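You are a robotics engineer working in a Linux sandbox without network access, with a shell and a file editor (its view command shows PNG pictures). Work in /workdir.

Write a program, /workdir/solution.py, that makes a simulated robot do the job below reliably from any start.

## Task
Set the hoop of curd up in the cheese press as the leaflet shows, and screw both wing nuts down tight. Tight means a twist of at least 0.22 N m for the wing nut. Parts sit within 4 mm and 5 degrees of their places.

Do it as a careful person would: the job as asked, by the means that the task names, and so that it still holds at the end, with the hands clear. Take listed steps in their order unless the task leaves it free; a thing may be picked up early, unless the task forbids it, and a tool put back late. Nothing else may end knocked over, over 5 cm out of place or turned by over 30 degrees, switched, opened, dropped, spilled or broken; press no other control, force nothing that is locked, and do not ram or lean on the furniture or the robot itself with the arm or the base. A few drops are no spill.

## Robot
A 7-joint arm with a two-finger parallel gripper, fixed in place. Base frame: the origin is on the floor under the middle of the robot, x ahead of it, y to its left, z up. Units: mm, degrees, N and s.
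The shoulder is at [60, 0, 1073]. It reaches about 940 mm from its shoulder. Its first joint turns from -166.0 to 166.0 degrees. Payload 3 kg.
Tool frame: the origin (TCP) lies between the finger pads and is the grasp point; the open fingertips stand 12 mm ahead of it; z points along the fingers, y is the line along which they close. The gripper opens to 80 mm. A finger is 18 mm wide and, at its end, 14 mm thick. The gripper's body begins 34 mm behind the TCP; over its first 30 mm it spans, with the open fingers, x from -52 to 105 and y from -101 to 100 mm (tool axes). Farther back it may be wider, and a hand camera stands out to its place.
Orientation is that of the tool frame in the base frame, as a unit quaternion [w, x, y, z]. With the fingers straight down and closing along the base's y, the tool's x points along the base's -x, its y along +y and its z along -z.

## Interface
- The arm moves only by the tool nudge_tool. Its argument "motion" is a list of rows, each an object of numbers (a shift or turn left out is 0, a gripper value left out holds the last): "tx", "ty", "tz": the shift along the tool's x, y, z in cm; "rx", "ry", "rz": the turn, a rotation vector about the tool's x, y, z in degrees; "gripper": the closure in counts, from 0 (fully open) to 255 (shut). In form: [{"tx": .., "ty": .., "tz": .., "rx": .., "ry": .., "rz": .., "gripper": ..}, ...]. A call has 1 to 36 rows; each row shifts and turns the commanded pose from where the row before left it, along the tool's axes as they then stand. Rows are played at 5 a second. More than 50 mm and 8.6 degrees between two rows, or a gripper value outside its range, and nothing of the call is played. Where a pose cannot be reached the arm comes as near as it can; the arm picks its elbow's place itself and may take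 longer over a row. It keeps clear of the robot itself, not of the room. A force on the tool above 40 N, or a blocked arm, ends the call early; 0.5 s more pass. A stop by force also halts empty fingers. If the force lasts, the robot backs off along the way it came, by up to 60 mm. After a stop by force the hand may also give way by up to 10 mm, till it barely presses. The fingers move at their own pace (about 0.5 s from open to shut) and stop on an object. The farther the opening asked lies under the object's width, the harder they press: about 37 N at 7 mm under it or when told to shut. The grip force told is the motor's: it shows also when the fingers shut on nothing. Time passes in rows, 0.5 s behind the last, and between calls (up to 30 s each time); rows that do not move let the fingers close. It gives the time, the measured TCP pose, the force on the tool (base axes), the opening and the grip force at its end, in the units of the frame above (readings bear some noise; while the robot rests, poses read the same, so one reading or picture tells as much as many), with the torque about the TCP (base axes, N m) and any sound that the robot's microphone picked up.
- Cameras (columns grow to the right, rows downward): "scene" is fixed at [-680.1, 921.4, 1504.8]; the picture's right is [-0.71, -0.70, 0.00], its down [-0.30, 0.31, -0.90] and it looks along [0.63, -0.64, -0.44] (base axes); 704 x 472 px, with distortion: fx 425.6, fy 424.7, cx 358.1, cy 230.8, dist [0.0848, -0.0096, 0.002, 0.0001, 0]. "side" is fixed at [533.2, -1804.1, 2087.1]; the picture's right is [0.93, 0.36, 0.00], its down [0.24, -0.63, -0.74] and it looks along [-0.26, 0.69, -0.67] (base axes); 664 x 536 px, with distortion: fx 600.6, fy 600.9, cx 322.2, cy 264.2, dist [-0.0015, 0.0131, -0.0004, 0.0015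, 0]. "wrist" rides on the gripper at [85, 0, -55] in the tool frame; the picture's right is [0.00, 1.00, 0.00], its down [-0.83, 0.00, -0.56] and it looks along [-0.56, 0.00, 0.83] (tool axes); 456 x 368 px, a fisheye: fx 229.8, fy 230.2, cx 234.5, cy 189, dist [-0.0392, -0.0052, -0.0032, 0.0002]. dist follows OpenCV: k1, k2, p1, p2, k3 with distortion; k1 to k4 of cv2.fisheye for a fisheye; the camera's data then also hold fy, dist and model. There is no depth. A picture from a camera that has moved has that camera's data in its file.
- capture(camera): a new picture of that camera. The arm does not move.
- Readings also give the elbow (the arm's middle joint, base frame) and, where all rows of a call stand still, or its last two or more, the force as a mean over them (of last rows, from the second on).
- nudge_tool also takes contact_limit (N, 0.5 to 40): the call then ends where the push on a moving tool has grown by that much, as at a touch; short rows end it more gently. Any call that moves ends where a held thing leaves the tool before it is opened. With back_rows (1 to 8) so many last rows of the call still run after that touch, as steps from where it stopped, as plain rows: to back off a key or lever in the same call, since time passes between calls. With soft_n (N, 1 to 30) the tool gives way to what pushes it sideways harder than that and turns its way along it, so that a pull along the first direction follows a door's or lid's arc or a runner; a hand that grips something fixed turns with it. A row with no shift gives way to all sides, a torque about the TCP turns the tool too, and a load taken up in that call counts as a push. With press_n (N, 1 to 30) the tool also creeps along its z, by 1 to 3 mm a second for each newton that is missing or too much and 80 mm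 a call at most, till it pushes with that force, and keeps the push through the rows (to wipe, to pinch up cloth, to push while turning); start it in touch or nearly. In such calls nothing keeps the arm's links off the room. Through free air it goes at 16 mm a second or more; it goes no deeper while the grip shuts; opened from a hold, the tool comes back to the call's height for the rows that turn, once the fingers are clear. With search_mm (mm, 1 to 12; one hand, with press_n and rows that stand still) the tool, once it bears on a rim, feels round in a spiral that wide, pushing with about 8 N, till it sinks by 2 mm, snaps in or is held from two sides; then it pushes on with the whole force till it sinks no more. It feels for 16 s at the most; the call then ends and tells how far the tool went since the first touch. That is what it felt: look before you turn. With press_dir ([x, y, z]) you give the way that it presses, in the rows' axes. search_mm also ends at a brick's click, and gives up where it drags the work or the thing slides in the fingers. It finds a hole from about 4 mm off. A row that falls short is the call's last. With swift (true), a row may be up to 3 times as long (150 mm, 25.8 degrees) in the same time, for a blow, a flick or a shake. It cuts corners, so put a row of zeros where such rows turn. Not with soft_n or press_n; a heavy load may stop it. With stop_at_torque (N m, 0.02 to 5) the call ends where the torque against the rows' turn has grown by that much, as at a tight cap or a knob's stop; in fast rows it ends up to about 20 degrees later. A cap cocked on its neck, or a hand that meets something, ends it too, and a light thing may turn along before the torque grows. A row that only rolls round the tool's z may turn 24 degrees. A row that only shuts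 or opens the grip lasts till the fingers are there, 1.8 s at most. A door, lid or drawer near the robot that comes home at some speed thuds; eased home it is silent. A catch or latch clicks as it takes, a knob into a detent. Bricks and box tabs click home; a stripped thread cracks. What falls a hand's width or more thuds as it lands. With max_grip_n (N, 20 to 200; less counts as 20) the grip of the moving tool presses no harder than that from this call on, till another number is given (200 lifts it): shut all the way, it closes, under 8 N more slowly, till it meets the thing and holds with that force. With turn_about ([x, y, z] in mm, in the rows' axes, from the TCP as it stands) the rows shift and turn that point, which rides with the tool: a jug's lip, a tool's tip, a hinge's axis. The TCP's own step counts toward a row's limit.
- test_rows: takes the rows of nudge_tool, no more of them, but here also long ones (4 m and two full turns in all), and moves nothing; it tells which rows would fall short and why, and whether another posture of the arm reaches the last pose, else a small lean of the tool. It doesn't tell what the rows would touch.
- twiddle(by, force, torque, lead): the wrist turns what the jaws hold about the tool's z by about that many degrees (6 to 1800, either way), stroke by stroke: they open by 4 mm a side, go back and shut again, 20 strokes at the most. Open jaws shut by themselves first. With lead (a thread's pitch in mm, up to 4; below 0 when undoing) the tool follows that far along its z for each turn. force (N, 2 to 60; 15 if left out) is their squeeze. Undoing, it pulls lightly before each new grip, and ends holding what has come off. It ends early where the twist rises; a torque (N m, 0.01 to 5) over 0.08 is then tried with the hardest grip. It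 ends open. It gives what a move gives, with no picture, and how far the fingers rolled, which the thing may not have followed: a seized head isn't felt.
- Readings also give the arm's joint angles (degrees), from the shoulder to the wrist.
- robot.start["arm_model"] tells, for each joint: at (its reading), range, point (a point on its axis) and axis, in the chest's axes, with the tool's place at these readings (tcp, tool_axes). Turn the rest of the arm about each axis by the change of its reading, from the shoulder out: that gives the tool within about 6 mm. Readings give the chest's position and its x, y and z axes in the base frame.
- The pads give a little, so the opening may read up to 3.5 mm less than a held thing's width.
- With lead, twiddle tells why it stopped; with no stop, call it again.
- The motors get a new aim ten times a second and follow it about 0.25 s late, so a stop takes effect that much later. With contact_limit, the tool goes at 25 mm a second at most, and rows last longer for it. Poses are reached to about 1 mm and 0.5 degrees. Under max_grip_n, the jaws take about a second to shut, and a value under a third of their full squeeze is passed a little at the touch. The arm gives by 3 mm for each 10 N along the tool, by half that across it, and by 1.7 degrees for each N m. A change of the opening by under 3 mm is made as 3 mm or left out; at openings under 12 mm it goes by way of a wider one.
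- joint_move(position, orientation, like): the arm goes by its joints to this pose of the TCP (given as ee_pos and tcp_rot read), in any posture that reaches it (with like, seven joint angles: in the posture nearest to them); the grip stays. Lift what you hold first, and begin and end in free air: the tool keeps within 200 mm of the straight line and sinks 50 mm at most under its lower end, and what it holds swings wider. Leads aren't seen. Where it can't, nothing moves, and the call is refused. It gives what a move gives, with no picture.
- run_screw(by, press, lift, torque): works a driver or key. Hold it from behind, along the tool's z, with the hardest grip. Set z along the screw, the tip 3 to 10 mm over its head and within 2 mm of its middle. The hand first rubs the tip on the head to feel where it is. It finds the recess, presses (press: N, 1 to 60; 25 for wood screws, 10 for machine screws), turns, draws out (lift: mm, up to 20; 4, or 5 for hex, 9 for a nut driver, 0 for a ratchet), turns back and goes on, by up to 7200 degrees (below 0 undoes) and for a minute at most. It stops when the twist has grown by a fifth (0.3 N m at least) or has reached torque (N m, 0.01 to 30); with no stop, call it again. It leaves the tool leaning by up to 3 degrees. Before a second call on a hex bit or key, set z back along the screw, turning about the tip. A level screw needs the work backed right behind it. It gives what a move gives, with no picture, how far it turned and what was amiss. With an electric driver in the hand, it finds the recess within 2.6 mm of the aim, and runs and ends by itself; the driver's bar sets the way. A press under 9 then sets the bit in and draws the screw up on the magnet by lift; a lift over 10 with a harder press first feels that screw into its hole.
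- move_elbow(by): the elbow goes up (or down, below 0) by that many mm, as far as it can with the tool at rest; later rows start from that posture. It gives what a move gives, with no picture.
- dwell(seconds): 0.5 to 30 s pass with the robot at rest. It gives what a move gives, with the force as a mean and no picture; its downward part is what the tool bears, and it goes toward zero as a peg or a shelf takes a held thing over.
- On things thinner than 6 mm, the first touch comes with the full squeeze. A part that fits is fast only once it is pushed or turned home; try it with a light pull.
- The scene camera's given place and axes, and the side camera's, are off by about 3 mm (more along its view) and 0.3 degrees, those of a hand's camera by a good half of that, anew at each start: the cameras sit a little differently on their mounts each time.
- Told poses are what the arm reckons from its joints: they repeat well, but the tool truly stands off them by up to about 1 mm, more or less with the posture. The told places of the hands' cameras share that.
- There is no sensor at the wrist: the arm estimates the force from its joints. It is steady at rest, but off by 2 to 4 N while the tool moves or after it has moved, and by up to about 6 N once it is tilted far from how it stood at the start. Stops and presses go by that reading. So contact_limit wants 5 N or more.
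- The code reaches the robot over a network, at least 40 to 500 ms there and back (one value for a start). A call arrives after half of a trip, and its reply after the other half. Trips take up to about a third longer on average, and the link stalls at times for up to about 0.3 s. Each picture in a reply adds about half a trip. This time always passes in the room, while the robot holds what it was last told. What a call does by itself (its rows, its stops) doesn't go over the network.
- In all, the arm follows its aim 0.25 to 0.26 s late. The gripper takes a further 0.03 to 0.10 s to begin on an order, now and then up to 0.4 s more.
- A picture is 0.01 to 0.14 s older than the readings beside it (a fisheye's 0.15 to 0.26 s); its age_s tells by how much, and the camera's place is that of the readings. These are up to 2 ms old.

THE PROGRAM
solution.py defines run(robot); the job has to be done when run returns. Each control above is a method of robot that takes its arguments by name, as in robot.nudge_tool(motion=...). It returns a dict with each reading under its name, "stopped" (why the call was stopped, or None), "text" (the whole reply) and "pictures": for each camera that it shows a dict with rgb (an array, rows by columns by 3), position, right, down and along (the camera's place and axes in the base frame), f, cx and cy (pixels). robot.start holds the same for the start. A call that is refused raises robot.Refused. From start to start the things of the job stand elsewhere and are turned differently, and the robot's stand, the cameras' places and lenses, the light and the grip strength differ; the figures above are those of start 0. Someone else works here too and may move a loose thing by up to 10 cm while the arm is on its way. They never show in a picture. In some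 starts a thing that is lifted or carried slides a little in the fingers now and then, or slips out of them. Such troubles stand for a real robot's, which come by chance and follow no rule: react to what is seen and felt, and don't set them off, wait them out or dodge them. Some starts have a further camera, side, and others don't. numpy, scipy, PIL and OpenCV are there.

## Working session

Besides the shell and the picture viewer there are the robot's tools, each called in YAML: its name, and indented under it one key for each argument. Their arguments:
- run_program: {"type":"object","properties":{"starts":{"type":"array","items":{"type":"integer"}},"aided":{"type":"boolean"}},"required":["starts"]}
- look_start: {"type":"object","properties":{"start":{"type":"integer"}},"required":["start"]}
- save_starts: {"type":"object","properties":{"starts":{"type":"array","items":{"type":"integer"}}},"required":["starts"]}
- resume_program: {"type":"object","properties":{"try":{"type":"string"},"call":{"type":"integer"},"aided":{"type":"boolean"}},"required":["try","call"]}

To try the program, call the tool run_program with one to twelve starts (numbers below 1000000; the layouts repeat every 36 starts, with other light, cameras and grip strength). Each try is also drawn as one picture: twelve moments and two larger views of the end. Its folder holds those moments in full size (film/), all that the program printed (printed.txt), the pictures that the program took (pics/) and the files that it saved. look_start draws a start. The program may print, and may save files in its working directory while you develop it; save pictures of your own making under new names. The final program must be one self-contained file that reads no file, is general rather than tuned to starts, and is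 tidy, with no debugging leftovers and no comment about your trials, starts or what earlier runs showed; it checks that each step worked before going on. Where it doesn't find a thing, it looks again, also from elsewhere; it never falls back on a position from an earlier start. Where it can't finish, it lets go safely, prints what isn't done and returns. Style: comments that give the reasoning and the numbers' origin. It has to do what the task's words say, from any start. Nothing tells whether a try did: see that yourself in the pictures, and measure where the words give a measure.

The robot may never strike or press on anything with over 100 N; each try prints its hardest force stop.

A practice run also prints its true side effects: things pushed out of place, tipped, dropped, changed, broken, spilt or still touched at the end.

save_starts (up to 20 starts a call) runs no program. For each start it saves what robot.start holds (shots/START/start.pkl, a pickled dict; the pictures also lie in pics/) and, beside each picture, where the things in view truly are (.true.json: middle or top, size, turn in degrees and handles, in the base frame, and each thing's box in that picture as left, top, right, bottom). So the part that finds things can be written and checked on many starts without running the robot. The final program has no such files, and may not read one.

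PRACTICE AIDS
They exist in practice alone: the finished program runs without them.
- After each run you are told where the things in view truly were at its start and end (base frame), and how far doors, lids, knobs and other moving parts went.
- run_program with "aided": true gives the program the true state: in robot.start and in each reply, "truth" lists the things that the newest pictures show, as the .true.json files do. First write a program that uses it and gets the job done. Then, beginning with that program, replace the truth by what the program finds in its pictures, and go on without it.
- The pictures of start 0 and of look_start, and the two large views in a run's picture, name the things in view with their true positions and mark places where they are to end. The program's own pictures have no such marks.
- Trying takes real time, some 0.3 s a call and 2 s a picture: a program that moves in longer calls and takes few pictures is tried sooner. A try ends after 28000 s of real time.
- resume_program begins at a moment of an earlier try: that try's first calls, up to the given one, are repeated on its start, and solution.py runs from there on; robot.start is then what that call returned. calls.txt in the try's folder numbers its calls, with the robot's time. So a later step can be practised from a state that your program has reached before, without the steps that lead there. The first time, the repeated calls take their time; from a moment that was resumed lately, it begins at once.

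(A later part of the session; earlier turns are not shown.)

```bash
cd /workdir; cat src/58_find.py src/60_grips.py
```

```text
# ---------------------------------------------------------------- finding the parts

SURE, LIKELY = 0.5, 0.2     # scores of Finder.judge: true parts get 0.4 to 0.85, clutter seldom over 0.3


def grid(*spans):
    """Rows of all combinations of the values in the spans."""
    return np.array(np.meshgrid(*spans, indexing="ij"), float).reshape(len(spans), -1).T


def steps(reach, step):
    return np.arange(-int(reach / step), int(reach / step) + 1) * step


def nearest(thing, pose):
    """Of the poses in which a part looks as it does, the one nearest to the given pose."""
    alike = []
    for end in [Pose()] + [Pose(Z * thing.kind.height, spin(0, 180))] * (thing.kind in (SPRING, COLLAR, BAR)):
        about_axis = twist((thing.pose @ end).R.T @ pose.R)
        alike.append(thing.pose @ end @ Pose(R=spin(2, 180 * round(about_axis / 180) if thing.kind in (BAR, NUT) else about_axis)))
    return min(alike, key=lambda p: norm(p.gap_to(pose)[3:]))


class Finder:
    """Finds loose parts on and round the board."""

    CELL = 2.5      # mm per cell of the map that colours are gathered in

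    def __init__(self, board, views):
        self.board = board
        self.phantoms = []      # finds that a closer look didn't bear out
        mat = board.pose @ grid(steps(300, 10), steps(120, 10), [0])
        seen = np.vstack([sample(v.chroma, v.project(mat[v.shows(mat, [])])) for v in views])
        warmth = seen[:, 0] - seen[:, 1]
        low, high = np.percentile(warmth, [10, 55])     # wood is warmer than the mat, the cup cooler
        self.white = np.median(seen[(warmth > low) & (warmth < high), :2], 0) + [0.11, -0.06]

    def ground(self, points):
        """Height of the board or the table under the points."""
        q = self.board.pose.inv() @ points
        return self.board.pose.p[2] - BOARD_THICK * ((np.abs(q[..., 0]) > 330) | (np.abs(q[..., 1]) > 150))

    def lay(self, kind, R, place):
        """The part, turned by R, at rest with its middle over the place; it leans if the board's edge is under it."""
        def heights(R):
            points = place + (kind.skin - kind.middle) @ R.T
            ground = self.ground(points)
            return points[:, 2] - ground, ground > self.board.pose.p[2] - 1

        local = self.board.pose.inv() @ place
        outward = self.board.pose.R @ (np.sign(local) * [abs(local[0]) > 330, abs(local[1]) > 150, 0])
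        room, over_board = heights(R)
        if outward.any() and over_board.any() and not (kind is SPRING and R[2, 2] > 0.9):
            for _ in range(20):
                if not over_board.any() or over_board.all() or room[over_board].min() >= room[~over_board].min() - 0.3:
                    break
                R = turn(np.cross(Z, outward), 1.5) @ R
                room, over_board = heights(R)
        on_peg = kind is COLLAR and min(norm(local[:2] - peg) for peg in PEGS[:2]) < 9
        return Thing(kind, Pose(place - R @ kind.middle + Z * (12.0 * on_peg - room.min()), R))

    def on_table(self, points):
        """The top ends 50 mm before the board and 70 mm beside it; the leaflet closes off the back."""
        x, y, _ = np.moveaxis(self.board.pose.inv() @ points, -1, 0)
        return (np.abs(x) < 396) & (y > -196) & (y < np.where((x > -280) & (x < 195), 175, 290))

    def spots(self, kind, views, others):
        """Places where the kind's colour gathers, the likeliest first, and how far off they may be."""
        cell = 60.0 if kind in (PAN, HOOP) else self.CELL      # white on white: try everywhere
        xs, ys = steps(420, cell), steps(260, cell) + 40
        cells = (self.board.pose @ grid(xs, ys, [0])).reshape(len(xs), len(ys), 3)
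        cells[..., 2] = self.ground(cells) + min(kind.height / 2, 45 if kind is HOOP else 20)
        if cell != self.CELL:
            return cells[self.on_table(cells)], 0.6 * cell
        votes, counts = np.zeros((2,) + cells.shape[:2], np.float32)
        for view in views:
            at = view.project(cells)
            like = sample(view.likeness(kind.colour, self.white), at)
            if kind is NUT:     # on the white top it shows only by its shading
                light = np.clip(sample(view.chroma, at)[..., 2] * 45, 0, 255).astype(np.uint8)
                like = like * ramp(cv2.absdiff(light, cv2.medianBlur(light, 17)) / 45, 0.04, 0.2)
            if kind is FOLLOWER:    # the board's narrow rim is of the same wood
                like = cv2.morphologyEx(like, cv2.MORPH_OPEN, np.ones((9, 9)))
            weight = sample(view.usable * (1 - view.mask(others + view.hand + [Thing(PEG_SET, self.board.pose)] * (kind is NUT), 2)), at) \
                * (300 / np.linalg.norm(cells - view.eye.p, axis=2)) ** 4
            votes, counts = votes + like * weight, counts + weight
        votes, size = self.on_table(cells) * votes / (counts + 0.05), (14 if kind is NUT else kind.radius) / cell
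        score = blur(votes, 0.5 * size) - 0.7 * blur(votes, 1.3 * size)
        peaks = (score == cv2.dilate(score, np.ones((int(size) * 2 + 1,) * 2))) & (score > max(0.015, 0.1 * score.max()))
        return cells[peaks][np.argsort(-score[peaks])], 6 + 0.35 * kind.radius

    def judge(self, views, thing, others):
        """From 0 to 1: how well edges and colour bear the thing out."""
        kind, (edges, count) = thing.kind, agreement(views, thing, others)
        some = slice(None, None, len(kind.skin) // 250 + 1)
        normals = kind.normals[some] @ thing.pose.R.T
        points = thing.pose @ kind.skin[some] + 0.6 * normals
        inside = shown = whole = spill = 1e-6
        for view in views:
            like, mask = view.likeness(kind.colour, self.white), view.mask([thing])
            pixels = np.maximum((unit(view.eye.p - points) * normals).sum(1), 0) * view.bare().shows(points, [thing])
            pixels *= (mask * view.usable).sum() / (pixels.sum() + 1e-6)    # of the picture, for each point
            whole += pixels.sum()
            pixels *= view.shows(points, others)
            inside, shown = inside + pixels @ sample(like, view.project(points)), shown + pixels.sum()
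            if kind.colour != "plain":      # the colour has to end where the part does
                round_it = view.mask([thing], int(1 + 1200 / norm(thing.middle - view.eye.p))) - mask
                spill += (like * round_it * view.usable * (1 - view.mask(others + view.hand, 1))).sum()
        colour = ramp(inside / (shown + spill), 0.1, 0.5 if kind.colour == "plain" else 0.9)
        return edges * (0.4 + 0.6 * colour) * ramp(count, 5, 25) * ramp(shown / whole, 0.1, 0.5 if kind is NUT else 0.2)

    def refine(self, views, thing, others, spans=(3.0, 1.5)):
        """Fit a resting part. It is held level unless it may lean on the board's edge, where a slim one would topple."""
        ground = self.ground(thing.pose @ (thing.kind.skin * [1.05, 1.05, 1]))
        height, tilt = 0.4, 3.0 if thing.kind is NUT and thing.tilt > 45 else 0.1
        if np.ptp(ground) > 1 and (thing.tilt > 1 or thing.kind.radius > 30):
            height, tilt = 3.0, 5.0
        fit(views, [Mover([thing], (5, 5, height, tilt, tilt, 8))], others, spans)

    @staticmethod
    def find_socket(views, block, others):
        """Turn the block end for end if its faces say so: the socket is far darker than the ring round it."""
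        circle = spin(2, np.arange(0, 360, 15)) @ X
        disc, ring = (np.vstack([r * circle for r in radii]) for radii in ((4, 7, 10), (16, 18.5)))
        vote = 0.0
        for view, (z, side) in itertools.product(views, ((-0.6, -1), (BLOCK.height + 0.6, 1))):
            facing = side * unit(view.eye.p - block.middle) @ block.pose.axis
            inner, outer = (block.pose @ (points + z * Z) for points in (disc, ring))
            if facing > 0.45 and view.shows(np.vstack([inner, outer]), others).mean() > 0.9:
                inner, outer = (sample(view.chroma, view.project(points))[:, 2] for points in (inner, outer))
                vote += side * np.clip(np.median(outer) - np.percentile(inner, 25) - 0.2, -0.15, 0.15)
        if vote > 0.05:
            block.pose = block.pose @ Pose(Z * BLOCK.height, spin(1, 180))

    def guesses(self, kind, place, views, others, reach):
        """(score, turn, place, views) for the ways to lie that meet most edges within reach of a place."""
        views = sorted((v for v in views if v.shows(place[None], others)[0] or len(views) == 1 and v.frames(place)),
                       key=lambda v: norm(place - v.eye.p))[:2]
        step = max(1.5, reach / 13)
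        moves = grid(steps(reach, step), steps(reach, step), [0], [0], [0], steps(6, 3) if kind.radius > 60 else [0])
        guesses = []
        for tilt, period, roll in kind.rests if views else ():
            found = []
            for yaw in range(0, period or 1, 15):
                R = turn(Z, yaw) @ turn(X, tilt) @ turn(Z, roll)
                thing = self.lay(kind, R, place)
                things = [thing]
                if kind.radius > 30 and not period and np.ptp(self.ground(place + grid(*[[-70, 70]] * 2, [0]))) > 1:
                    # Near the board's edge it may as well stand level on the board or on the table.
                    things += [Thing(kind, Pose(level(place) + Z * (self.board.pose.p[2] - drop))) for drop in (0, BOARD_THICK)]
                for thing in things:
                    move, score = slide(views, Mover([thing], 1), moves, others)
                    found.append((score, turn(Z, move[5]) @ R, place + move[:3], views))
            guesses += sorted(found, key=lambda f: -f[0])[:3]
        return guesses

    def confirm(self, kind, guesses, others):
        """The guesses' best pose after fitting, and its score."""
        fitted = [(0.0, 0.0, None)]
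        for score, R, place, views in guesses:
            if score > 0.7 * max(g[0] for g in guesses):
                move, _ = slide(views, Mover([self.lay(kind, R, place)], 1), grid(*[steps(9, 1.5)] * 2, *[[0]] * 4), others)
                thing = self.lay(kind, R, place + move[:3])
                self.refine(views, thing, others)
                if self.on_table(thing.middle) and not any(thing.overlaps(o) for o in others):
                    # Of two poses that fit alike the one that explains more wins: so the block's socket counts.
                    score = self.judge(views, thing, others) \
                        - 0.15 * sum(p.kind is kind and norm(p.middle - thing.middle) < 20 for p in self.phantoms)
                    fitted.append(((score - LIKELY) * np.sqrt(agreement(views, thing, others)[1]), score, thing))
        return max(fitted, key=lambda f: f[0])[1:]

    def search(self, kind, count, views, others, around=None):
        """Up to count (score, part) of a kind that aren't among the others; with around, within 150 mm of there."""
        spots, reach = self.spots(kind, views, others)
        if around is not None:
            spots = [around] + [p for p in spots if norm(level(p - around)) < 150]
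        if kind is NUT:     # its faint edges would lose against those of its neighbours
            views = [v.without(others + [self.board]) for v in views]
        guesses = (self.guesses(kind, p, views, others, reach + 4 * (kind is NUT)) for p in spots)
        if kind in (PAN, HOOP):
            guesses = sorted(guesses, key=lambda gs: -max([g[0] for g in gs], default=0))
        found = []
        for group in itertools.islice(guesses, count + 4):
            found = sorted(found + [self.confirm(kind, group, others)], key=lambda f: -f[0])
            found = [f for i, f in enumerate(found) if f[0] > LIKELY and all(norm(f[1].middle - g[1].middle) > 15 for g in found[:i])]
            if sum(score > SURE for score, _ in found) >= count:
                break
        return found[:count]


# ---------------------------------------------------------------- grips and seats

DOWN = np.diag([-1.0, 1, -1])       # the tool pointing straight down
PAD = 4.0                           # the middle of the pads lies this far ahead of the TCP
HUB_GRIP = Pose(Z * 16, DOWN)       # on a nut: wings along the tool's x, fingertips 4 mm over its underside
SHIFT_ONLY = 100.0                  # the cost of grips that serve only to move a part to a better place


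class Grip:
    """The tool's pose in a part's axes, and the part's pose in the tool's once the pads have squared it.

    Grips that differ only by a turn about the part's axis share a family."""

    def __init__(self, tool, held, width, cost, family):
        self.tool, self.held, self.width, self.cost, self.family = tool, held, width, cost, family
        self.release = width + 10


@functools.cache
def grips(kind):
    found = []
    ends = [Pose()] + [Pose(Z * kind.height, spin(0, 180))] * (kind in (SPRING, COLLAR, BAR))    # alike either way up

    def add(pads, width, pitches, turns=range(0, 360, 15), backs=(0,), rolls=(0,), cost=0.0, frame=np.eye(3), squared=False):
        """The pads' middle at a point; the tool pitched about the closing line, drawn back and rolled."""
        def tool(pitch, back, roll):
            R = frame @ spin(0, roll) @ DOWN @ spin(1, pitch)
            return Pose(np.array(pads) - (PAD + back) * R[:, 2], R)

        for pitch, back, roll in itertools.product(pitches, backs, rolls):
            price, family = cost + 0.08 * abs(pitch) + 0.5 * back + 0.3 * abs(roll - rolls[0]), len(found)
            at, held = tool(pitch, back, roll), tool(pitch, back, 0 if squared else roll)
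            found.extend(Grip(end @ Pose(R=spin(2, a)) @ at, (Pose(R=spin(2, a)) @ held).inv(), width, price, family)
                         for a in turns for end in ends)

    slight, any_pitch = (0, -10, 10, -20, 20, 30), range(-90, 91, 10)
    if kind is PAN:         # its wall leans out by 12 degrees, and the pan hangs level only if the pads do too
        add((0, 55.4, 15), 4, slight, rolls=(-12,))
        add((0, -55.4, 15), 4, slight, rolls=(12,))
    elif kind in (CUP, HOOP):
        wall, height = (47.0, 26) if kind is CUP else (43.0, 80)
        for side in (-1, 1):
            add((0, side * wall, height), 3, slight)
    elif kind is FOLLOWER:
        add((0, 0, 29), 24, range(-50, 61, 10))
    elif kind is BLOCK:
        add((0, 0, 25), 43.4, range(-180, 180, 10), backs=(0, 5))
        for side in (-90, 90):      # by its faces, where the pads reach the ring round the socket
            add((0, 0, 18), 36, range(-30, 31, 10), turns=(0, 180), backs=(13,), cost=SHIFT_ONLY, frame=spin(0, side))
    elif kind is BAR:       # pushed off its middle it locks on the rods; the pitch lifts the camera over the near one
        add((0, 0, 12.5), 29.6, (14,), turns=(0, 180))
        for x in (0, -30, 30, -50, 50, -70, 70):
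            add((x, 0, 12), 29.6, (0, -15, 15), turns=(0, 180), rolls=(0, -12, 12), cost=SHIFT_ONLY + 0.1 * abs(x), squared=True)
    elif kind is SPRING:
        add((0, 0, 20), 17.6, any_pitch, backs=(0, 4, 6, 8))
        add((0, 0, 21), 17.6, slight, rolls=(0, -10, 10, -20, 20), cost=1, squared=True)
        add((0, 0, 15), 30, range(-40, 41, 10), turns=(0, 180), backs=(5, 7), cost=SHIFT_ONLY, frame=spin(0, 90))
    elif kind is COLLAR:
        add((0, 0, 3), 23.6, any_pitch, backs=(0, 3, 6, 8))
    else:                   # only an upright hand on the hub can turn the nut
        add((0, 0, 10.5), 19.6, (0,), turns=(0, 180))
        add((0, 0, 10.5), 19.6, range(-50, 51, 10), turns=(0, 180), backs=(0, 3), cost=SHIFT_ONLY)
        add((0, 0, 17), 46, range(-50, 51, 10), turns=(90, 270), backs=(0, 3, 6, 7.5), cost=SHIFT_ONLY + 5)  # by the wings' tips
        for side, over in itertools.product((-1, 1), (1.8, 2.6, 3.4)):      # it lies rolled, one tip 4 mm off the ground
            add((side * over, 0, 18), 46, side * np.array([45, 55, 65]), turns=(75, 105, 255, 285), cost=SHIFT_ONLY + 10 + over)
    return found


def best_first(candidates, appraise):
    """Yields the results of appraise, the cheapest first, and appraises no more candidates than that needs.

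    Candidates are (cost, item); appraise(item) gives None, or a further cost and a result."""
    waiting = []
    for cost, item in sorted(candidates, key=lambda c: c[0]) + [(np.inf, None)]:
        while waiting and waiting[0][0] <= cost:
            yield waiting.pop(0)[1]
        appraisal = item and appraise(item)
        if appraisal:
            waiting = sorted(waiting + [(cost + appraisal[0], appraisal[1])], key=lambda w: w[0])


class Seat:
    """Where a part goes: the pose of its underside, and how far over that it starts to engage."""

    def __init__(self, kind, pose, depth=0.0, in_press=True):
        self.kind, self.pose, self.depth, self.in_press = kind, pose, depth, in_press

    def turned(self, degrees):
        middle = self.pose @ self.kind.middle
        return Pose(middle, spin(2, degrees)) @ Pose(-middle) @ self.pose

    def hover(self, tool):
        return tool + Z * (self.depth + (9 if self.in_press else 25))

    @staticmethod
    def away(tool):
        return tool + tool.axis * -45

    def tools(self, room, grip, held, now):
        """Yields the poses in which the hand can set the part down, the best first."""
        def appraise(tool):
            clear = room.clear([tool, self.away(tool)], Body(grip.release))
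            clear = min(clear, room.clear([tool, self.hover(tool)], Body(grip.width))) if clear >= 0 else clear
            postures = clear >= 0 and room.postures(tool)
            return postures and (0.6 * max(0, 6 - clear) + postures[0][0]
                                 + 0.05 * max(0, room.chain.stretch(self.hover(tool)) - 660), tool)

        tools = [self.turned(a) @ held.inv() for a in range(0, 360, 180 if self.kind is BAR else 15)]
        return best_first([(0.02 * norm(now.gap_to(t)[3:]), t) for t in tools if t.axis[2] < 0.1], appraise)


# The leaflet's order. Heights are over the board, by touch: of the part's underside in its seat, and of
# the rim, knob or rod end that it first meets. Last comes the part that it has to be centred on.
STEPS = [(PAN, 0, DECK, 35, None), (CUP, 0, 29, 42, None), (HOOP, 0, 34, 57, CUP), (FOLLOWER, 0, 94, 124, HOOP),
         (BLOCK, 0, 118, 134, FOLLOWER), (BAR, 0, 154, ROD_TOP, None)] \
    + [(kind, x, z, ROD_TOP, None) for kind, z in ((SPRING, 172), (COLLAR, 202), (NUT, 216.5)) for x in (ROD_X, -ROD_X)]
```

```bash
cd /workdir; cat src/70_scene.py; cat dev/t12.py
```

```text
# ---------------------------------------------------------------- what is where

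# Places to look from, in the board's axes: x, y, height and turn of the tool. The first three cover the
# top; their turns and the jaws' openings differ, which lets the camera's error on its seat be told apart.
LOOKOUTS = [(-190, -85, 270, 30, 50), (20, -85, 270, 0, 80), (265, -85, 270, -30, 25),
            (300, -30, 200, -70, 80), (-260, -30, 240, 60, 80), (130, -140, 270, 25, 80), (-90, -140, 270, -25, 80),
            (230, 40, 290, 50, 80), (-190, 40, 290, -50, 80)]
PARTS = [HOOP, CUP, PAN, BAR, FOLLOWER, BLOCK, SPRING, COLLAR, NUT]     # large ones first: they hide the others
RIDERS = (SPRING, COLLAR, NUT)


class Scene:
    """Looks, and keeps track of the press, of what sits in it and of the loose parts."""

    def __init__(self, robot, arm):
        self.robot, self.arm, self.mount = robot, arm, Pose()
        self.board = self.finder = self.base = None
        self.stack, self.loose = [], []

    @property
    def press(self):
        return [self.base] + self.stack

    def room(self, without=None):
        return Room(self.arm.chain, self.board, [t for t in self.press + self.loose if t is not without])

    def look(self):
        self.arm.rest()     # the picture is up to a quarter of a second old
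        return View(self.robot.capture(camera="wrist")["pictures"]["wrist"], self.arm.tool, self.arm.gap, self.mount)

    def look_from(self, lookouts):
        views = []
        for x, y, z, yaw, gap in lookouts:
            pose = self.board.pose @ Pose((x, y, z), spin(2, 90 + yaw) @ DOWN)
            plan = self.room().plan(self.arm.q, self.arm.aim, [pose], Body(self.arm.gap))
            if plan:
                self.arm.travel(plan[0])
                self.arm.jaws(gap)
                views.append(self.look())
        return views

    def overview(self):
        near_right = (self.board.pose.inv() @ self.arm.tool.p)[0] > 20
        return self.look_from(LOOKOUTS[2::-1] if near_right else LOOKOUTS[:3])

    def begin(self):
        """Find the board and the press, correct the camera's seat, and find the parts."""
        arm = self.arm
        views = [View(p, arm.tool if name == "wrist" else None, arm.gap) for name, p in self.robot.start["pictures"].items()]
        pose = guess_board(views)
        for degrees in (70, -140, -70):
            if pose is None:
                arm.play(arm.roll(degrees, 15))
                views.append(self.look())
                pose = guess_board(views)
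        if pose is None:
            raise Trouble("the parts board isn't in sight")
        # Until the press is seen, the hand keeps higher than its rods and clear of the board's middle.
        self.board, self.base = Thing(BOARD, pose), Thing(BASE, pose)
        views = self.overview()
        self.board.pose = guess_board(views) or pose
        board = Mover([self.board], 1)
        board.move(slide(views, board, grid(steps(16, 2), steps(16, 2), [0], [0], [0], steps(2, 1)), [])[0])
        mount = Mover([Thing(FINGER, Pose())], (1.5, 1.5, 2, 0.2, 0.2, 0.2), centre=np.zeros(3))
        level_spread = (5, 5, 0.15, 0.02, 0.02, 1)
        fit(views, [Mover([self.board], level_spread)], [], (6, 4, 2), mount)
        self.mount, self.finder = mount.things[0].pose, Finder(self.board, views)
        for more in [[]] + [[lookout] for lookout in LOOKOUTS[3:]]:
            views += self.look_from(more)
            found = self.finder.search(BASE, 1, views, [])
            if found and found[0][0] > 0.35:
                break
        else:
            raise Trouble("the press isn't in sight")
        self.base = found[0][1]
        self.take_stock(views)
        fit(views, [Mover([self.board], level_spread), Mover([self.base], level_spread)], self.loose, (2, 1.5), mount)
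        self.mount = mount.things[0].pose

    def take_stock(self, views, kinds=PARTS):
        """Search the pictures for the parts that are unaccounted for."""
        for kind in kinds:
            missing = sum(step[0] is kind for step in STEPS) - sum(t.kind is kind for t in self.stack + self.loose)
            if missing > 0:
                self.loose += [thing for _, thing in self.finder.search(kind, missing, views, self.press + self.loose)]

    def survey(self):
        """Look over the whole top anew, as after a slip."""
        views = self.overview()
        self.sight_press(views[len(views) // 2:][:1])
        self.loose = [t for t in self.loose if t.pose.p[2] > self.base.pose.p[2] + DECK - 2 and t.tilt < 45]   # askew in the press
        self.take_stock(views)
        return views

    def wanted(self, kind):
        """The loose parts of a kind; if none is known, look for them from one place after another."""
        views = []
        for lookout in [None] + LOOKOUTS[3:]:
            if not any(t.kind is kind for t in self.loose):
                views += self.look_from([lookout]) if lookout else self.survey()
                self.take_stock(views, [kind])
        return [t for t in self.loose if t.kind is kind]

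    def inspect(self, thing):
        """Look at a loose part closely from both its ends and from the robot's side; returns it as relocate does."""
        x, y, _ = self.board.pose.inv() @ thing.middle
        along = (heading(self.board.pose.R.T @ thing.pose.axis) + 90) % 180 if thing.tilt > 45 else 90
        views = []
        for yaw in (along, along - 90, along - 180):
            dx, dy, _ = spin(2, yaw) @ -Y       # toward the camera
            for back, z in ((40, 90), (0, 100), (0, 170), (-40, 170), (0, 270)):
                more = self.look_from([(x + back * dx, y + back * dy, z, yaw, OPEN)])
                views += more
                if more:
                    break
        return self.relocate(thing, views or [self.look()])

    def relocate(self, thing, views):
        """Check a loose part in close pictures, and its neighbours: any of them may have been moved.

        Returns the part at its present place, or None if it is gone."""
        finder, others = self.finder, [t for t in self.press + self.loose if t is not thing]
        self.loose.remove(thing)
        same = Thing(thing.kind, thing.pose)
        finder.refine(views, same, others, (5, 3, 1.5))
        found = [(finder.judge(views, same, others), same)]
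        if found[0][0] < SURE + 0.1:
            found += [(score - 0.03, t) for score, t in finder.search(thing.kind, 1, views, others, thing.middle)]
        score, thing = max(found, key=lambda f: f[0])
        if score < 0.33:
            finder.phantoms.append(same)
            return None
        thing.pose = nearest(thing, same.pose)
        if thing.kind is BLOCK:
            finder.find_socket(views, thing, others)
        for old in self.loose:
            if norm(old.middle - thing.middle) < 220 and any(v.shows(old.middle[None], self.press)[0] for v in views):
                others = [t for t in self.press + self.loose + [thing] if t is not old]
                new = Thing(old.kind, old.pose)
                finder.refine(views, new, others)
                if finder.judge(views, new, others) < LIKELY:
                    for score, new in finder.search(old.kind, 1, views, others, old.middle):
                        old.pose = new.pose if score > SURE else old.pose
        self.loose.append(thing)
        return thing

    def move_press(self, pose):
        step = pose @ self.base.pose.inv()
        self.base.pose = pose
        for thing in self.stack:
            thing.pose = step @ thing.pose

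    def sight_press(self, views, others=()):
        """Fit the base and its rods to the pictures, and move along what sits in it. True if they bear it out.

        Its height and tilt are a little free too: they take up the arm's own error in this posture."""
        before = Pose(level(self.base.pose.p) + Z * self.board.pose.p[2], spin(2, heading(self.base.pose.R[:, 0])))
        others = list(others) + self.loose + self.stack
        for anew in (False, True):
            self.move_press(before)
            for _, found in self.finder.search(BASE, 1, views, others[:len(others) - len(self.stack)], before.p) if anew else ():
                self.move_press(found.pose @ Pose(R=spin(2, 180 * (found.pose.R[:, 0] @ before.R[:, 0] < 0))))
            base = Thing(BASE, self.base.pose)
            base.pose += slide(views, Mover([base], 1), grid(steps(4, 0.4), steps(4, 0.4), [0], [0], [0], [0]), others)[0][:3]
            fit(views, [Mover([base], (1.5, 1.5, 0.4, 0.05, 0.05, 0.6), centre=base.pose @ (0, 0, 100))], others, (2.5, 1.5))
            self.move_press(base.pose)
            if agreement(views, base, others)[0] > 0.3:
                return True
        self.move_press(before)
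        return False

    def follow_press(self, view, rod):
        """Find out whether the press has turned on the mat about the rod in the hand, and enter that."""
        mover = Mover([Thing(BASE, self.base.pose)], 1, centre=rod)
        move, score = slide([view], mover, grid(steps(3, 1), steps(3, 1), [0], [0], [0], steps(20, 0.25)), self.stack)
        if score > 0.35 and move[5] < -1:
            mover.move(move)
            self.move_press(mover.things[0].pose)

    def sight_held(self, view, held):
        """The held part as the picture shows it, in the base's axes, and its score.

        One picture hardly tells how far off a part is, but between the pads it can only slide downward,
        and pivot about the closing line if it hangs off to one side. The bar is long enough to tell by itself."""
        tool = view.tool
        down = tool.R.T @ -Z
        axes = tool.R @ spin(1, np.degrees(np.arctan2(down[0], down[2])))
        spread, pivots = (0.2, 0.5, 0.8, 0.3, 0.3, 0.3), [0]
        if held.kind in (PAN, CUP, HOOP):
            spread = (0.2, 0.8, 0.8, 2.5, 1.0, 0.5)
        elif held.kind is BAR:
            spread, pivots = (1.5, 1.0, 1.5, 0.3, 3, 1.0), steps(14, 1)
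        moves = grid([0], [0], steps(14, 0.5) + 8, [0], pivots, [0]) @ np.kron(np.eye(2), axes.T)
        best = (0.0, None)
        for searching in (False, True):
            thing = Thing(held.kind, tool @ held.pose)
            mover = Mover([thing], 1, centre=tool @ (PAD * Z))
            for _ in range(2 * searching):
                mover.move(slide([view], mover, moves, [])[0])
            fit([view], [Mover([thing], spread, axes, tool @ (PAD * Z))], [], (4, 2, 1.5))
            best = max(best, (self.finder.judge([view], thing, []) - 0.05 * searching + 1e-6, thing), key=lambda b: b[0])
        return best[1], best[0]

    def sight_rod(self, view, bar):
        """The camera sees the near rod's end through the bar's hole. Returns the hole's place, and the way to the rod."""
        def near(poses):
            return min(poses, key=lambda pose: norm(pose.p - view.eye.p))

        hole = Thing(HOLE, near(bar @ Pose(X * x) for x in (-ROD_X, ROD_X)))
        rod = Thing(ROD_END, near(self.base.pose @ Pose((x, 0, ROD_TOP)) for x in (-ROD_X, ROD_X)))
        told = rod.pose.p - hole.pose.p
        for thing, hiding in ((hole, [self.base]), (rod, [hole])):
            thing.pose += slide([view], Mover([thing], 1), grid(*[steps(2.5, 0.25)] * 2, *[[0]] * 4), hiding)[0][:3]
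            fit([view], [Mover([thing], (1, 1, 0, 0, 0, 0))], hiding, (2, 1.5))
        seen = min(agreement([view], hole, [self.base])[0], agreement([view], rod, [hole])[0]) > 0.25
        return hole.pose.p, level(rod.pose.p - hole.pose.p if seen else told)

    def sight_seated(self, views, thing):
        """Fit a part that stands in the press. Its score.

        What is on a rod rides up or down with the bar. One picture confuses that with a shift toward the
        camera, so the part is then held to the rod's axis."""
        others = [t for t in self.press if t is not thing]
        spread = (1.0, 1.0, 0.4, 0.5, 0.5, 0)
        if thing.kind is BAR:
            spread = (0.5, 0.5, 1, 0.5, 2.5, 0.3)
        elif thing.kind in RIDERS:
            free = 0.3 if len(views) == 1 else 2.0
            spread, aside = (free, free, 1.5, 1.5, 1.5, 5), steps(2 * free, 1)
            x, _, z = self.base.pose.inv() @ thing.pose.p
            tries = [Thing(thing.kind, self.base.pose @ Pose((np.sign(x) * ROD_X, 0, z), spin(2, a)))
                     for a in range(0, 180 if thing.kind is NUT else 1, 10)]
            slid = [slide(views, Mover([t], 1), grid(aside, aside, steps(9, 0.5), [0], [0], [0]), others) for t in tries]
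            best = int(np.argmax([score for _, score in slid]))
            thing.pose = tries[best].pose + slid[best][0][:3]
        fit(views, [Mover([thing], spread, self.base.pose.R, thing.pose.p)], others, (4, 2, 1.5))
        return self.finder.judge(views, thing, others)
from vis import *
K=S.Kind("l","plain",[S.Solid([(-210,0),(210,0),(210,327),(-210,327)],depth=(-1,0),at=S.Pose((0,-96.5,-12),S.turn(S.X,54)))],step=30)
for run in [os.path.basename(r) for r in sorted(glob.glob('/workdir/runs/018_*')+glob.glob('/workdir/runs/027_*'))]:
    fs=sorted(glob.glob(f'/workdir/runs/{run}/L*.pkl')); _,sc,_=look(run,fs[3]); vs=[look(run,f)[0] for f in fs[:3]]
    for v in vs: v.mount=sc.mount
    b=sc.board; true=None
    for f in fs:
        L=[t for t in pickle.load(open(f,'rb'))['truth'] or [] if t['name']=='leaflet']
        if L: true=np.round(b.pose.inv()@np.array(L[0]['centre'],float))[:2]; break
    # print density
    xs=S.steps(420,4); pts=b.pose@S.Pose((0,178,-12),S.turn(S.X,54))@S.grid(xs,np.arange(10,130,4),[0])
    num=np.zeros(len(pts));den=np.zeros(len(pts))
    for v in vs:
        w=v.shows(pts,sc.press+sc.loose); num+=w*S.sample(v.lines.max(0),v.project(pts)); den+=w
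    prof=num.reshape(len(xs),-1).sum(1)/(den.reshape(len(xs),-1).sum(1)+1)
    best=[]
    for x in S.steps(120,6):
        t=S.Thing(K,b.pose@S.Pose((x,272,0)))
        mv=S.grid(S.steps(3,1.5),S.steps(16,1.5),[0],[0],[0],S.steps(4,.5)); mv[:,:3]=mv[:,:3]@b.pose.R.T
        m,s=S.slide(vs,S.Mover([t],1),mv,sc.press+sc.loose); d=b.pose.R.T@m[:3]; best.append((round(s,2),round(x+d[0]),round(272+d[1]),m[5]))
    best.sort(reverse=True); second=[c for c in best if abs(c[1]-best[0][1])>25][0]
    win=[(prof[np.abs(xs-x)<210].sum(),x) for x in S.steps(120,4)]
    print(run[4:],'true',true,'slide',[float(x) for x in best[0]],'2nd',float(second[0]),'print',max(win)[1])
```

```bash
cd /workdir; sed -n 1,290p src/80_job.py
```

```text
# ---------------------------------------------------------------- the job

TOUCH = 6           # N; the force reading is off by up to 4 N while the arm moves
PITCH = 1.25        # mm per turn of the rods' M8 thread
COLLAR_TOP = 210.0
FREE_RUN = 1980     # degrees; a nut meets its collar after 6.5 mm, or 1870 degrees, and binds 290 later
WING_GAP = 22.0     # the hub is 20 mm wide; at this opening the wings bear on the fingers after 42 degrees
BINDING = 0.45      # N m as read; a nut that is still pressing the stack together reads up to this
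TIGHT = 0.6         # only one that has bound hard reads this, and with the reading's error of 0.2 it is well over 0.22


class Job:
    def __init__(self, robot):
        self.arm = Arm(robot)
        self.scene = Scene(robot, self.arm)
        self.held = self.grip = None    # the part in the hand, in the tool's axes, and how it is held
        self.spun = []                  # the nuts that have had their free run

    # ------------------------------------------------------------ choosing

    def seat(self, step):
        kind, x, z, entry, host = step
        pose = self.scene.base.pose @ Pose((x, 0, z))
        for thing in self.scene.stack:
            if thing.kind is host:
                off = level(thing.pose.p - pose.p)      # half a millimetre of the play goes toward the press's middle
                pose += unit(off) * max(0, norm(off) - 0.5)
        return Seat(kind, pose, entry - z)

    def rests(self, thing, rest):
        """Seats on free spots of the mat, near the robot, for a part tilted so."""
        scene, kind, found = self.scene, thing.kind, []
        tree = scene.room(thing).tree
        for spot in scene.board.pose @ grid(steps(240, 40), [-124] * (kind is BAR) + [-100, -65], [0]):
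            pose = scene.finder.lay(kind, scene.board.pose.R @ spin(0, rest), spot).pose
            free, roomy = tree.query(pose @ kind.skin[::3] + Z * 10)[0].min(), tree.query(spot + Z * 100)[0]   # for part and hand
            if free > 8:
                cost = norm(spot - self.arm.chain.shoulder) - 6 * min(free, 10 if kind is BAR else 45) - 9 * min(roomy, 120)
                found.append((cost, Seat(kind, pose, in_press=False)))
        return [seat for _, seat in sorted(found, key=lambda f: f[0])[:2]]

    def carry_plan(self, room, q, start, grip, held, seat, repose):
        """The tool's pose at the seat and the steps that lead to the hover over it, or None."""
        body, plans = Body(grip.width, held), []
        for tool in itertools.islice(seat.tools(room, grip, held.pose, start), 8):
            plan = room.plan(q, start, [seat.hover(tool), tool, seat.away(tool)], body, repose)
            if plan:
                plans.append((plan[1][6], tool, plan[0]))
                # A nut has to be turned a good way before the first change of grip.
                if held.kind is not NUT or not seat.in_press or -130 < plan[1][6] < -60:
                    return plans[-1][1:]
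        return min(plans, key=lambda p: abs(p[0] + 110))[1:] if plans else None

    def holds(self, thing, room, seats):
        """Yields (grip, opening, pose to look from, pose to grip at) for the ways to take a part, the best first."""
        rest, fitting = self.scene.room(thing), {}

        def appraise(grip):
            tool = thing.pose @ grip.tool
            for extra, gap, back in ((0, 17, -tool.axis), (1, 17, Z), (3, 9, -tool.axis), (4, 9, Z)):
                before, gap = tool + back * 55, grip.width + gap
                clear = room.clear([tool, before], Body(gap))
                if clear >= 0:
                    if grip.family not in fitting:
                        fitting[grip.family] = any(any(seat.tools(rest, grip, grip.held, tool)) for seat in seats)
                    postures = fitting[grip.family] and room.postures(tool)
                    if postures and rest.clear([tool, self.lifted(thing, tool)], Body(grip.width)) >= 0:
                        return (extra + postures[0][0] + 1.2 * max(0, 3.5 - clear)
                                + 0.08 * max(0, room.chain.stretch(tool) - 680), (grip, gap, before, tool))
                    break
            return None

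        candidates = []
        for grip in grips(thing.kind):
            R = thing.pose.R @ grip.tool.R
            if R[2, 2] < -0.4 and abs(R[2, 1]) < 0.36 and (grip.cost < SHIFT_ONLY or not seats[0].in_press) \
                    and room.chain.reaches(thing.pose @ grip.tool):
                candidates.append((grip.cost + 0.08 * angle(R[:, 2], -Z) + 0.025 * norm(rotvec(R @ self.arm.aim.R.T)), grip))
        return best_first(candidates, appraise)

    def choose(self, thing, seats):
        """A way to take the part that also lets the hand set it into one of the seats: (hold, seat, steps) or None."""
        room, rest = self.scene.room(), self.scene.room(thing)
        for count, hold in enumerate(itertools.islice(self.holds(thing, room, seats), 25)):
            grip, gap, before, tool = hold
            lifted = self.lifted(thing, tool)
            plan = room.plan(self.arm.q, self.arm.aim, [before, tool, lifted], Body(min(gap, self.arm.gap)))
            for seat in seats if plan else ():
                if self.carry_plan(rest, plan[1], lifted, grip, Thing(thing.kind, grip.held), seat, count > 2):
                    return hold, seat, plan[0]
        return None

    def lifted(self, thing, tool):
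        """40 mm up, which clears the pegs, or out of the press; at full stretch it draws in on the way."""
        height = (self.scene.base.pose.inv() @ thing.pose.p)[2]
        entry = next(step[3] for step in STEPS if step[0] is thing.kind) if height > 20 else 0
        return rise(self.arm.chain, tool, tool.p[2] + max(40, entry + 12 - height))[-1]

    def decide(self, things, step):
        """(part, hold, seat, steps): straight into the press if that can be done, else to a better place on the mat."""
        # Near the mat the hand can't tip a part by a full right angle, but a squat one rights itself from 20 degrees.
        for rest in (None, 0, 20, -20, 90):
            for thing in things:
                if rest and (thing.tilt < 45 or thing.kind is SPRING and rest != 90):
                    continue
                seats = [self.seat(step)] if rest is None else self.rests(thing, rest)
                choice = seats and self.choose(thing, seats)
                if choice:
                    return (thing, *choice)
        return None

    # ------------------------------------------------------------ taking and setting down

    def reach(self, step):
        """Bring the open hand before a part for this step, and look at it from there: (part, grip, pose to grip at, seat)."""
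        arm, scene, seen, inspected = self.arm, self.scene, None, None
        for _ in range(8):
            things = [seen] if seen else sorted(scene.wanted(step[0]), key=lambda t: t.tilt > 45)
            if not things:
                raise Trouble(f"the {step[0].name} isn't in sight")
            choice = self.decide(things, step)
            thing = choice[0] if choice else things[0]
            # How a block or a nut lies is hard to tell from afar, and a wrong guess may seem to allow no grip.
            if (not choice or thing.tilt > 45 and thing.kind is not SPRING) \
                    and not (inspected and norm(inspected.pose.gap_to(thing.pose)) < 20):
                seen = inspected = scene.inspect(thing)
                continue
            if not choice:
                raise Trouble(f"no way to grip the {step[0].name}")
            _, (grip, gap, before, tool), seat, plan = choice
            if gap < arm.gap - 3:
                arm.jaws(gap)
            arm.travel(plan)
            if gap > arm.gap + 3:
                arm.jaws(gap)
            seen = scene.relocate(thing, [scene.look()])
            if seen:
                move = thing.pose.gap_to(seen.pose)
                shifted = seen.pose @ grip.tool
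                before = shifted + (before.p - tool.p)
                if norm(move[:3]) < 12 and norm(move[3:]) < 12 and scene.room().clear([shifted, before], Body(gap)) > -1:
                    arm.line(before.toward(shifted, 0.2))
                    return seen, grip, shifted, seat
        raise Trouble(f"the {step[0].name} isn't where it was seen")

    def pick(self, step):
        """Take a part for this step, and tell where it is to go."""
        arm = self.arm
        thing, grip, tool, seat = self.reach(step)
        gap = arm.gap
        self.approach(tool)
        arm.jaws(0)
        self.scene.loose.remove(thing)
        # The pads centre and square the part; along them it stays where it stood.
        miss = arm.tool.inv() @ tool
        self.held = Thing(thing.kind, Pose(miss.p * [1, 0, 1], spin(1, rotvec(miss.R)[1])) @ grip.held)
        self.grip = grip
        self.check_grip(gap)
        done = arm.line(self.lifted(thing, arm.aim), mm=10)
        self.check_grip(gap)
        if not done:
            raise Trouble(f"stopped while lifting: {arm.stopped}")
        return seat

    def approach(self, tool):
        """Go to a grip with open jaws, ready to stop at a touch."""
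        arm, start = self.arm, self.arm.aim
        for _ in range(2):      # a stop in free air is the force reading's noise, so try once more
            if arm.line(tool, mm=5, contact_limit=TOUCH):
                return arm.settle(tool, 0.8, 1.0)
            if norm(arm.tool.p - tool.p) < 3:       # a fingertip on the table
                return arm.line(arm.aim + Z * 0.8)
        arm.line(start)
        raise Trouble("the fingers met something on their way to a grip")

    def check_grip(self, gap=None):
        """The opening reads up to 3.5 mm under the width of what is held, and 0 on nothing."""
        if not max(self.grip.width - 4, 1.0) < self.arm.gap < self.grip.width + 3:
            name, self.held = self.held.kind.name, None
            self.arm.jaws(gap or self.grip.release)
            raise Trouble(f"the {name} isn't in the fingers")

    def look_at_held(self):
        """Take a picture, and from it how the part lies in the fingers now."""
        view = self.scene.look()
        thing, score = self.scene.sight_held(view, self.held)
        if score > LIKELY:
            self.held.pose = view.tool.inv() @ thing.pose
        view.hand.append(thing)
        return view

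    def line_up(self, step, seat):
        """Carry the part to the hover over its seat and centre it by sight. Returns the tool's pose at the seat."""
        arm, scene, tool, aside = self.arm, self.scene, None, []
        for _ in range(5):
            room = scene.room()
            if tool is None or room.clear([tool, seat.hover(tool)], Body(self.grip.width)) < -1.5:
                choice = self.carry_plan(room, arm.q, arm.aim, self.grip, self.held, seat, False) \
                    or self.carry_plan(room, arm.q, arm.aim, self.grip, self.held, seat, True)
                if not choice:
                    raise Trouble(f"no way to bring the {seat.kind.name} to its place")
                tool = choice[0]
                try:
                    arm.travel(choice[1])
                finally:
                    self.check_grip()
            else:
                arm.line(seat.hover(tool))
                self.check_grip()
            if seat.in_press and seat.kind is BAR and not aside:
                aside = self.look_aside()
            view = self.look_at_held()
            if seat.in_press:
                if not scene.sight_press(aside + [view]):
                    raise Trouble("the press isn't where it was")
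                seat = self.seat(step)
            now = view.tool @ self.held.pose
            turns = (0, 180) if seat.kind is BAR else [twist(now.R @ seat.pose.R.T)]
            tool = min((seat.turned(a) @ self.held.pose.inv() for a in turns), key=lambda t: norm(view.tool.gap_to(t)[3:]))
            off = view.tool.gap_to(seat.hover(tool))
            if norm(off[:3]) < 5 and norm(off[3:]) < 4 or not seat.in_press:
                return tool, seat
        raise Trouble(f"the {seat.kind.name} doesn't keep still in the fingers")

    def look_aside(self):
        """The held bar hides the far rod, so the press's turn is taken from a picture from beside the hover."""
        arm, scene, hover = self.arm, self.scene, self.arm.aim
        across = scene.base.pose.R[:, 1] * np.sign(scene.base.pose.R[:, 1] @ (arm.chain.shoulder - hover.p))
        aside, room = hover + 75 * across + 25 * Z, scene.room()
        if room.trace(arm.q, between(hover, aside)) is None or room.clear([hover, aside], Body(arm.gap, self.held)) < 0:
            return []
        arm.line(aside)
        self.check_grip()
        view = self.look_at_held()
        arm.line(hover)
        self.check_grip()
        return [view]

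    def centre_bar(self, z, degrees):
        """Bring the held bar to a height, level, with its near hole on the rod and turned so against the press."""
        arm = self.arm
        arm.line(arm.aim + Z * (z - (arm.tool @ self.held.pose).p[2]), mm=3, contact_limit=TOUCH)
        for _ in range(5):
            self.check_grip()
            view = self.look_at_held()
            bar = view.hand.pop().pose
            hole, off = self.scene.sight_rod(view, bar)
            yaw = (twist(self.scene.base.pose.R @ bar.R.T) + degrees + 90) % 180 - 90
            if norm(off) < 0.4 and abs(yaw) < 0.17 and angle(bar.axis, Z) < 0.8:
                break
            step = Pose(hole + off, spin(2, yaw) @ swing(bar.axis, Z)) @ Pose(-hole)
            arm.line(arm.aim.toward(step @ arm.aim + Z * (z - (step @ bar).p[2]), 0.75))

    def thread_bar(self):
        """Ease the bar over the rods' ends and the step where their thread ends. True if it passed both.

        Its holes have a millimetre of play. The far one can't be seen, so where the bar catches it is tried
        again, then 1.1 mm to either side. It is pushed only 4.5 mm on: more would cant it in the pads."""
        arm, found = self.arm, 0.0
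        for z in self.scene.base.pose.p[2] + np.array([ROD_TOP, THREAD_END]):
            for found in found + np.array([0, 0, 0.4, -0.4]):
                self.centre_bar(z + 3, found)
                arm.line(arm.aim + Z * (z - 4.5 - (arm.tool @ self.held.pose).p[2]), mm=1.5, contact_limit=TOUCH)
                self.check_grip()
                self.look_at_held()
                if (arm.tool @ self.held.pose @ [X * -ROD_X, X * ROD_X])[:, 2].max() < z - 2.2:
                    break
            else:
                return False
        return True

    def lower(self, tool, seat):
        """Lower the part into its seat. True if the hand may let go.

        Most parts are lowered till they bear. The bar would rock on the block and wedge on the rods if one
        end were pushed, so it and what goes on it are only brought to their height."""
        arm, kind = self.arm, seat.kind
        if seat.in_press:
            arm.line(tool + Z * (seat.depth + 4))
            if kind is not BAR:
                arm.settle(tool + Z * (seat.depth + 4), 0.3, 0.5)
            elif self.thread_bar():
                tool = arm.tool + Z * (seat.pose.p - arm.tool @ self.held.pose.p)[2]
            else:
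                return False
        end = 0.5 if seat.in_press and kind in (BAR, SPRING, COLLAR) else -4
        searched, over, stalls = kind is BAR or not seat.in_press, np.inf, 0
        while stalls < 2:
```

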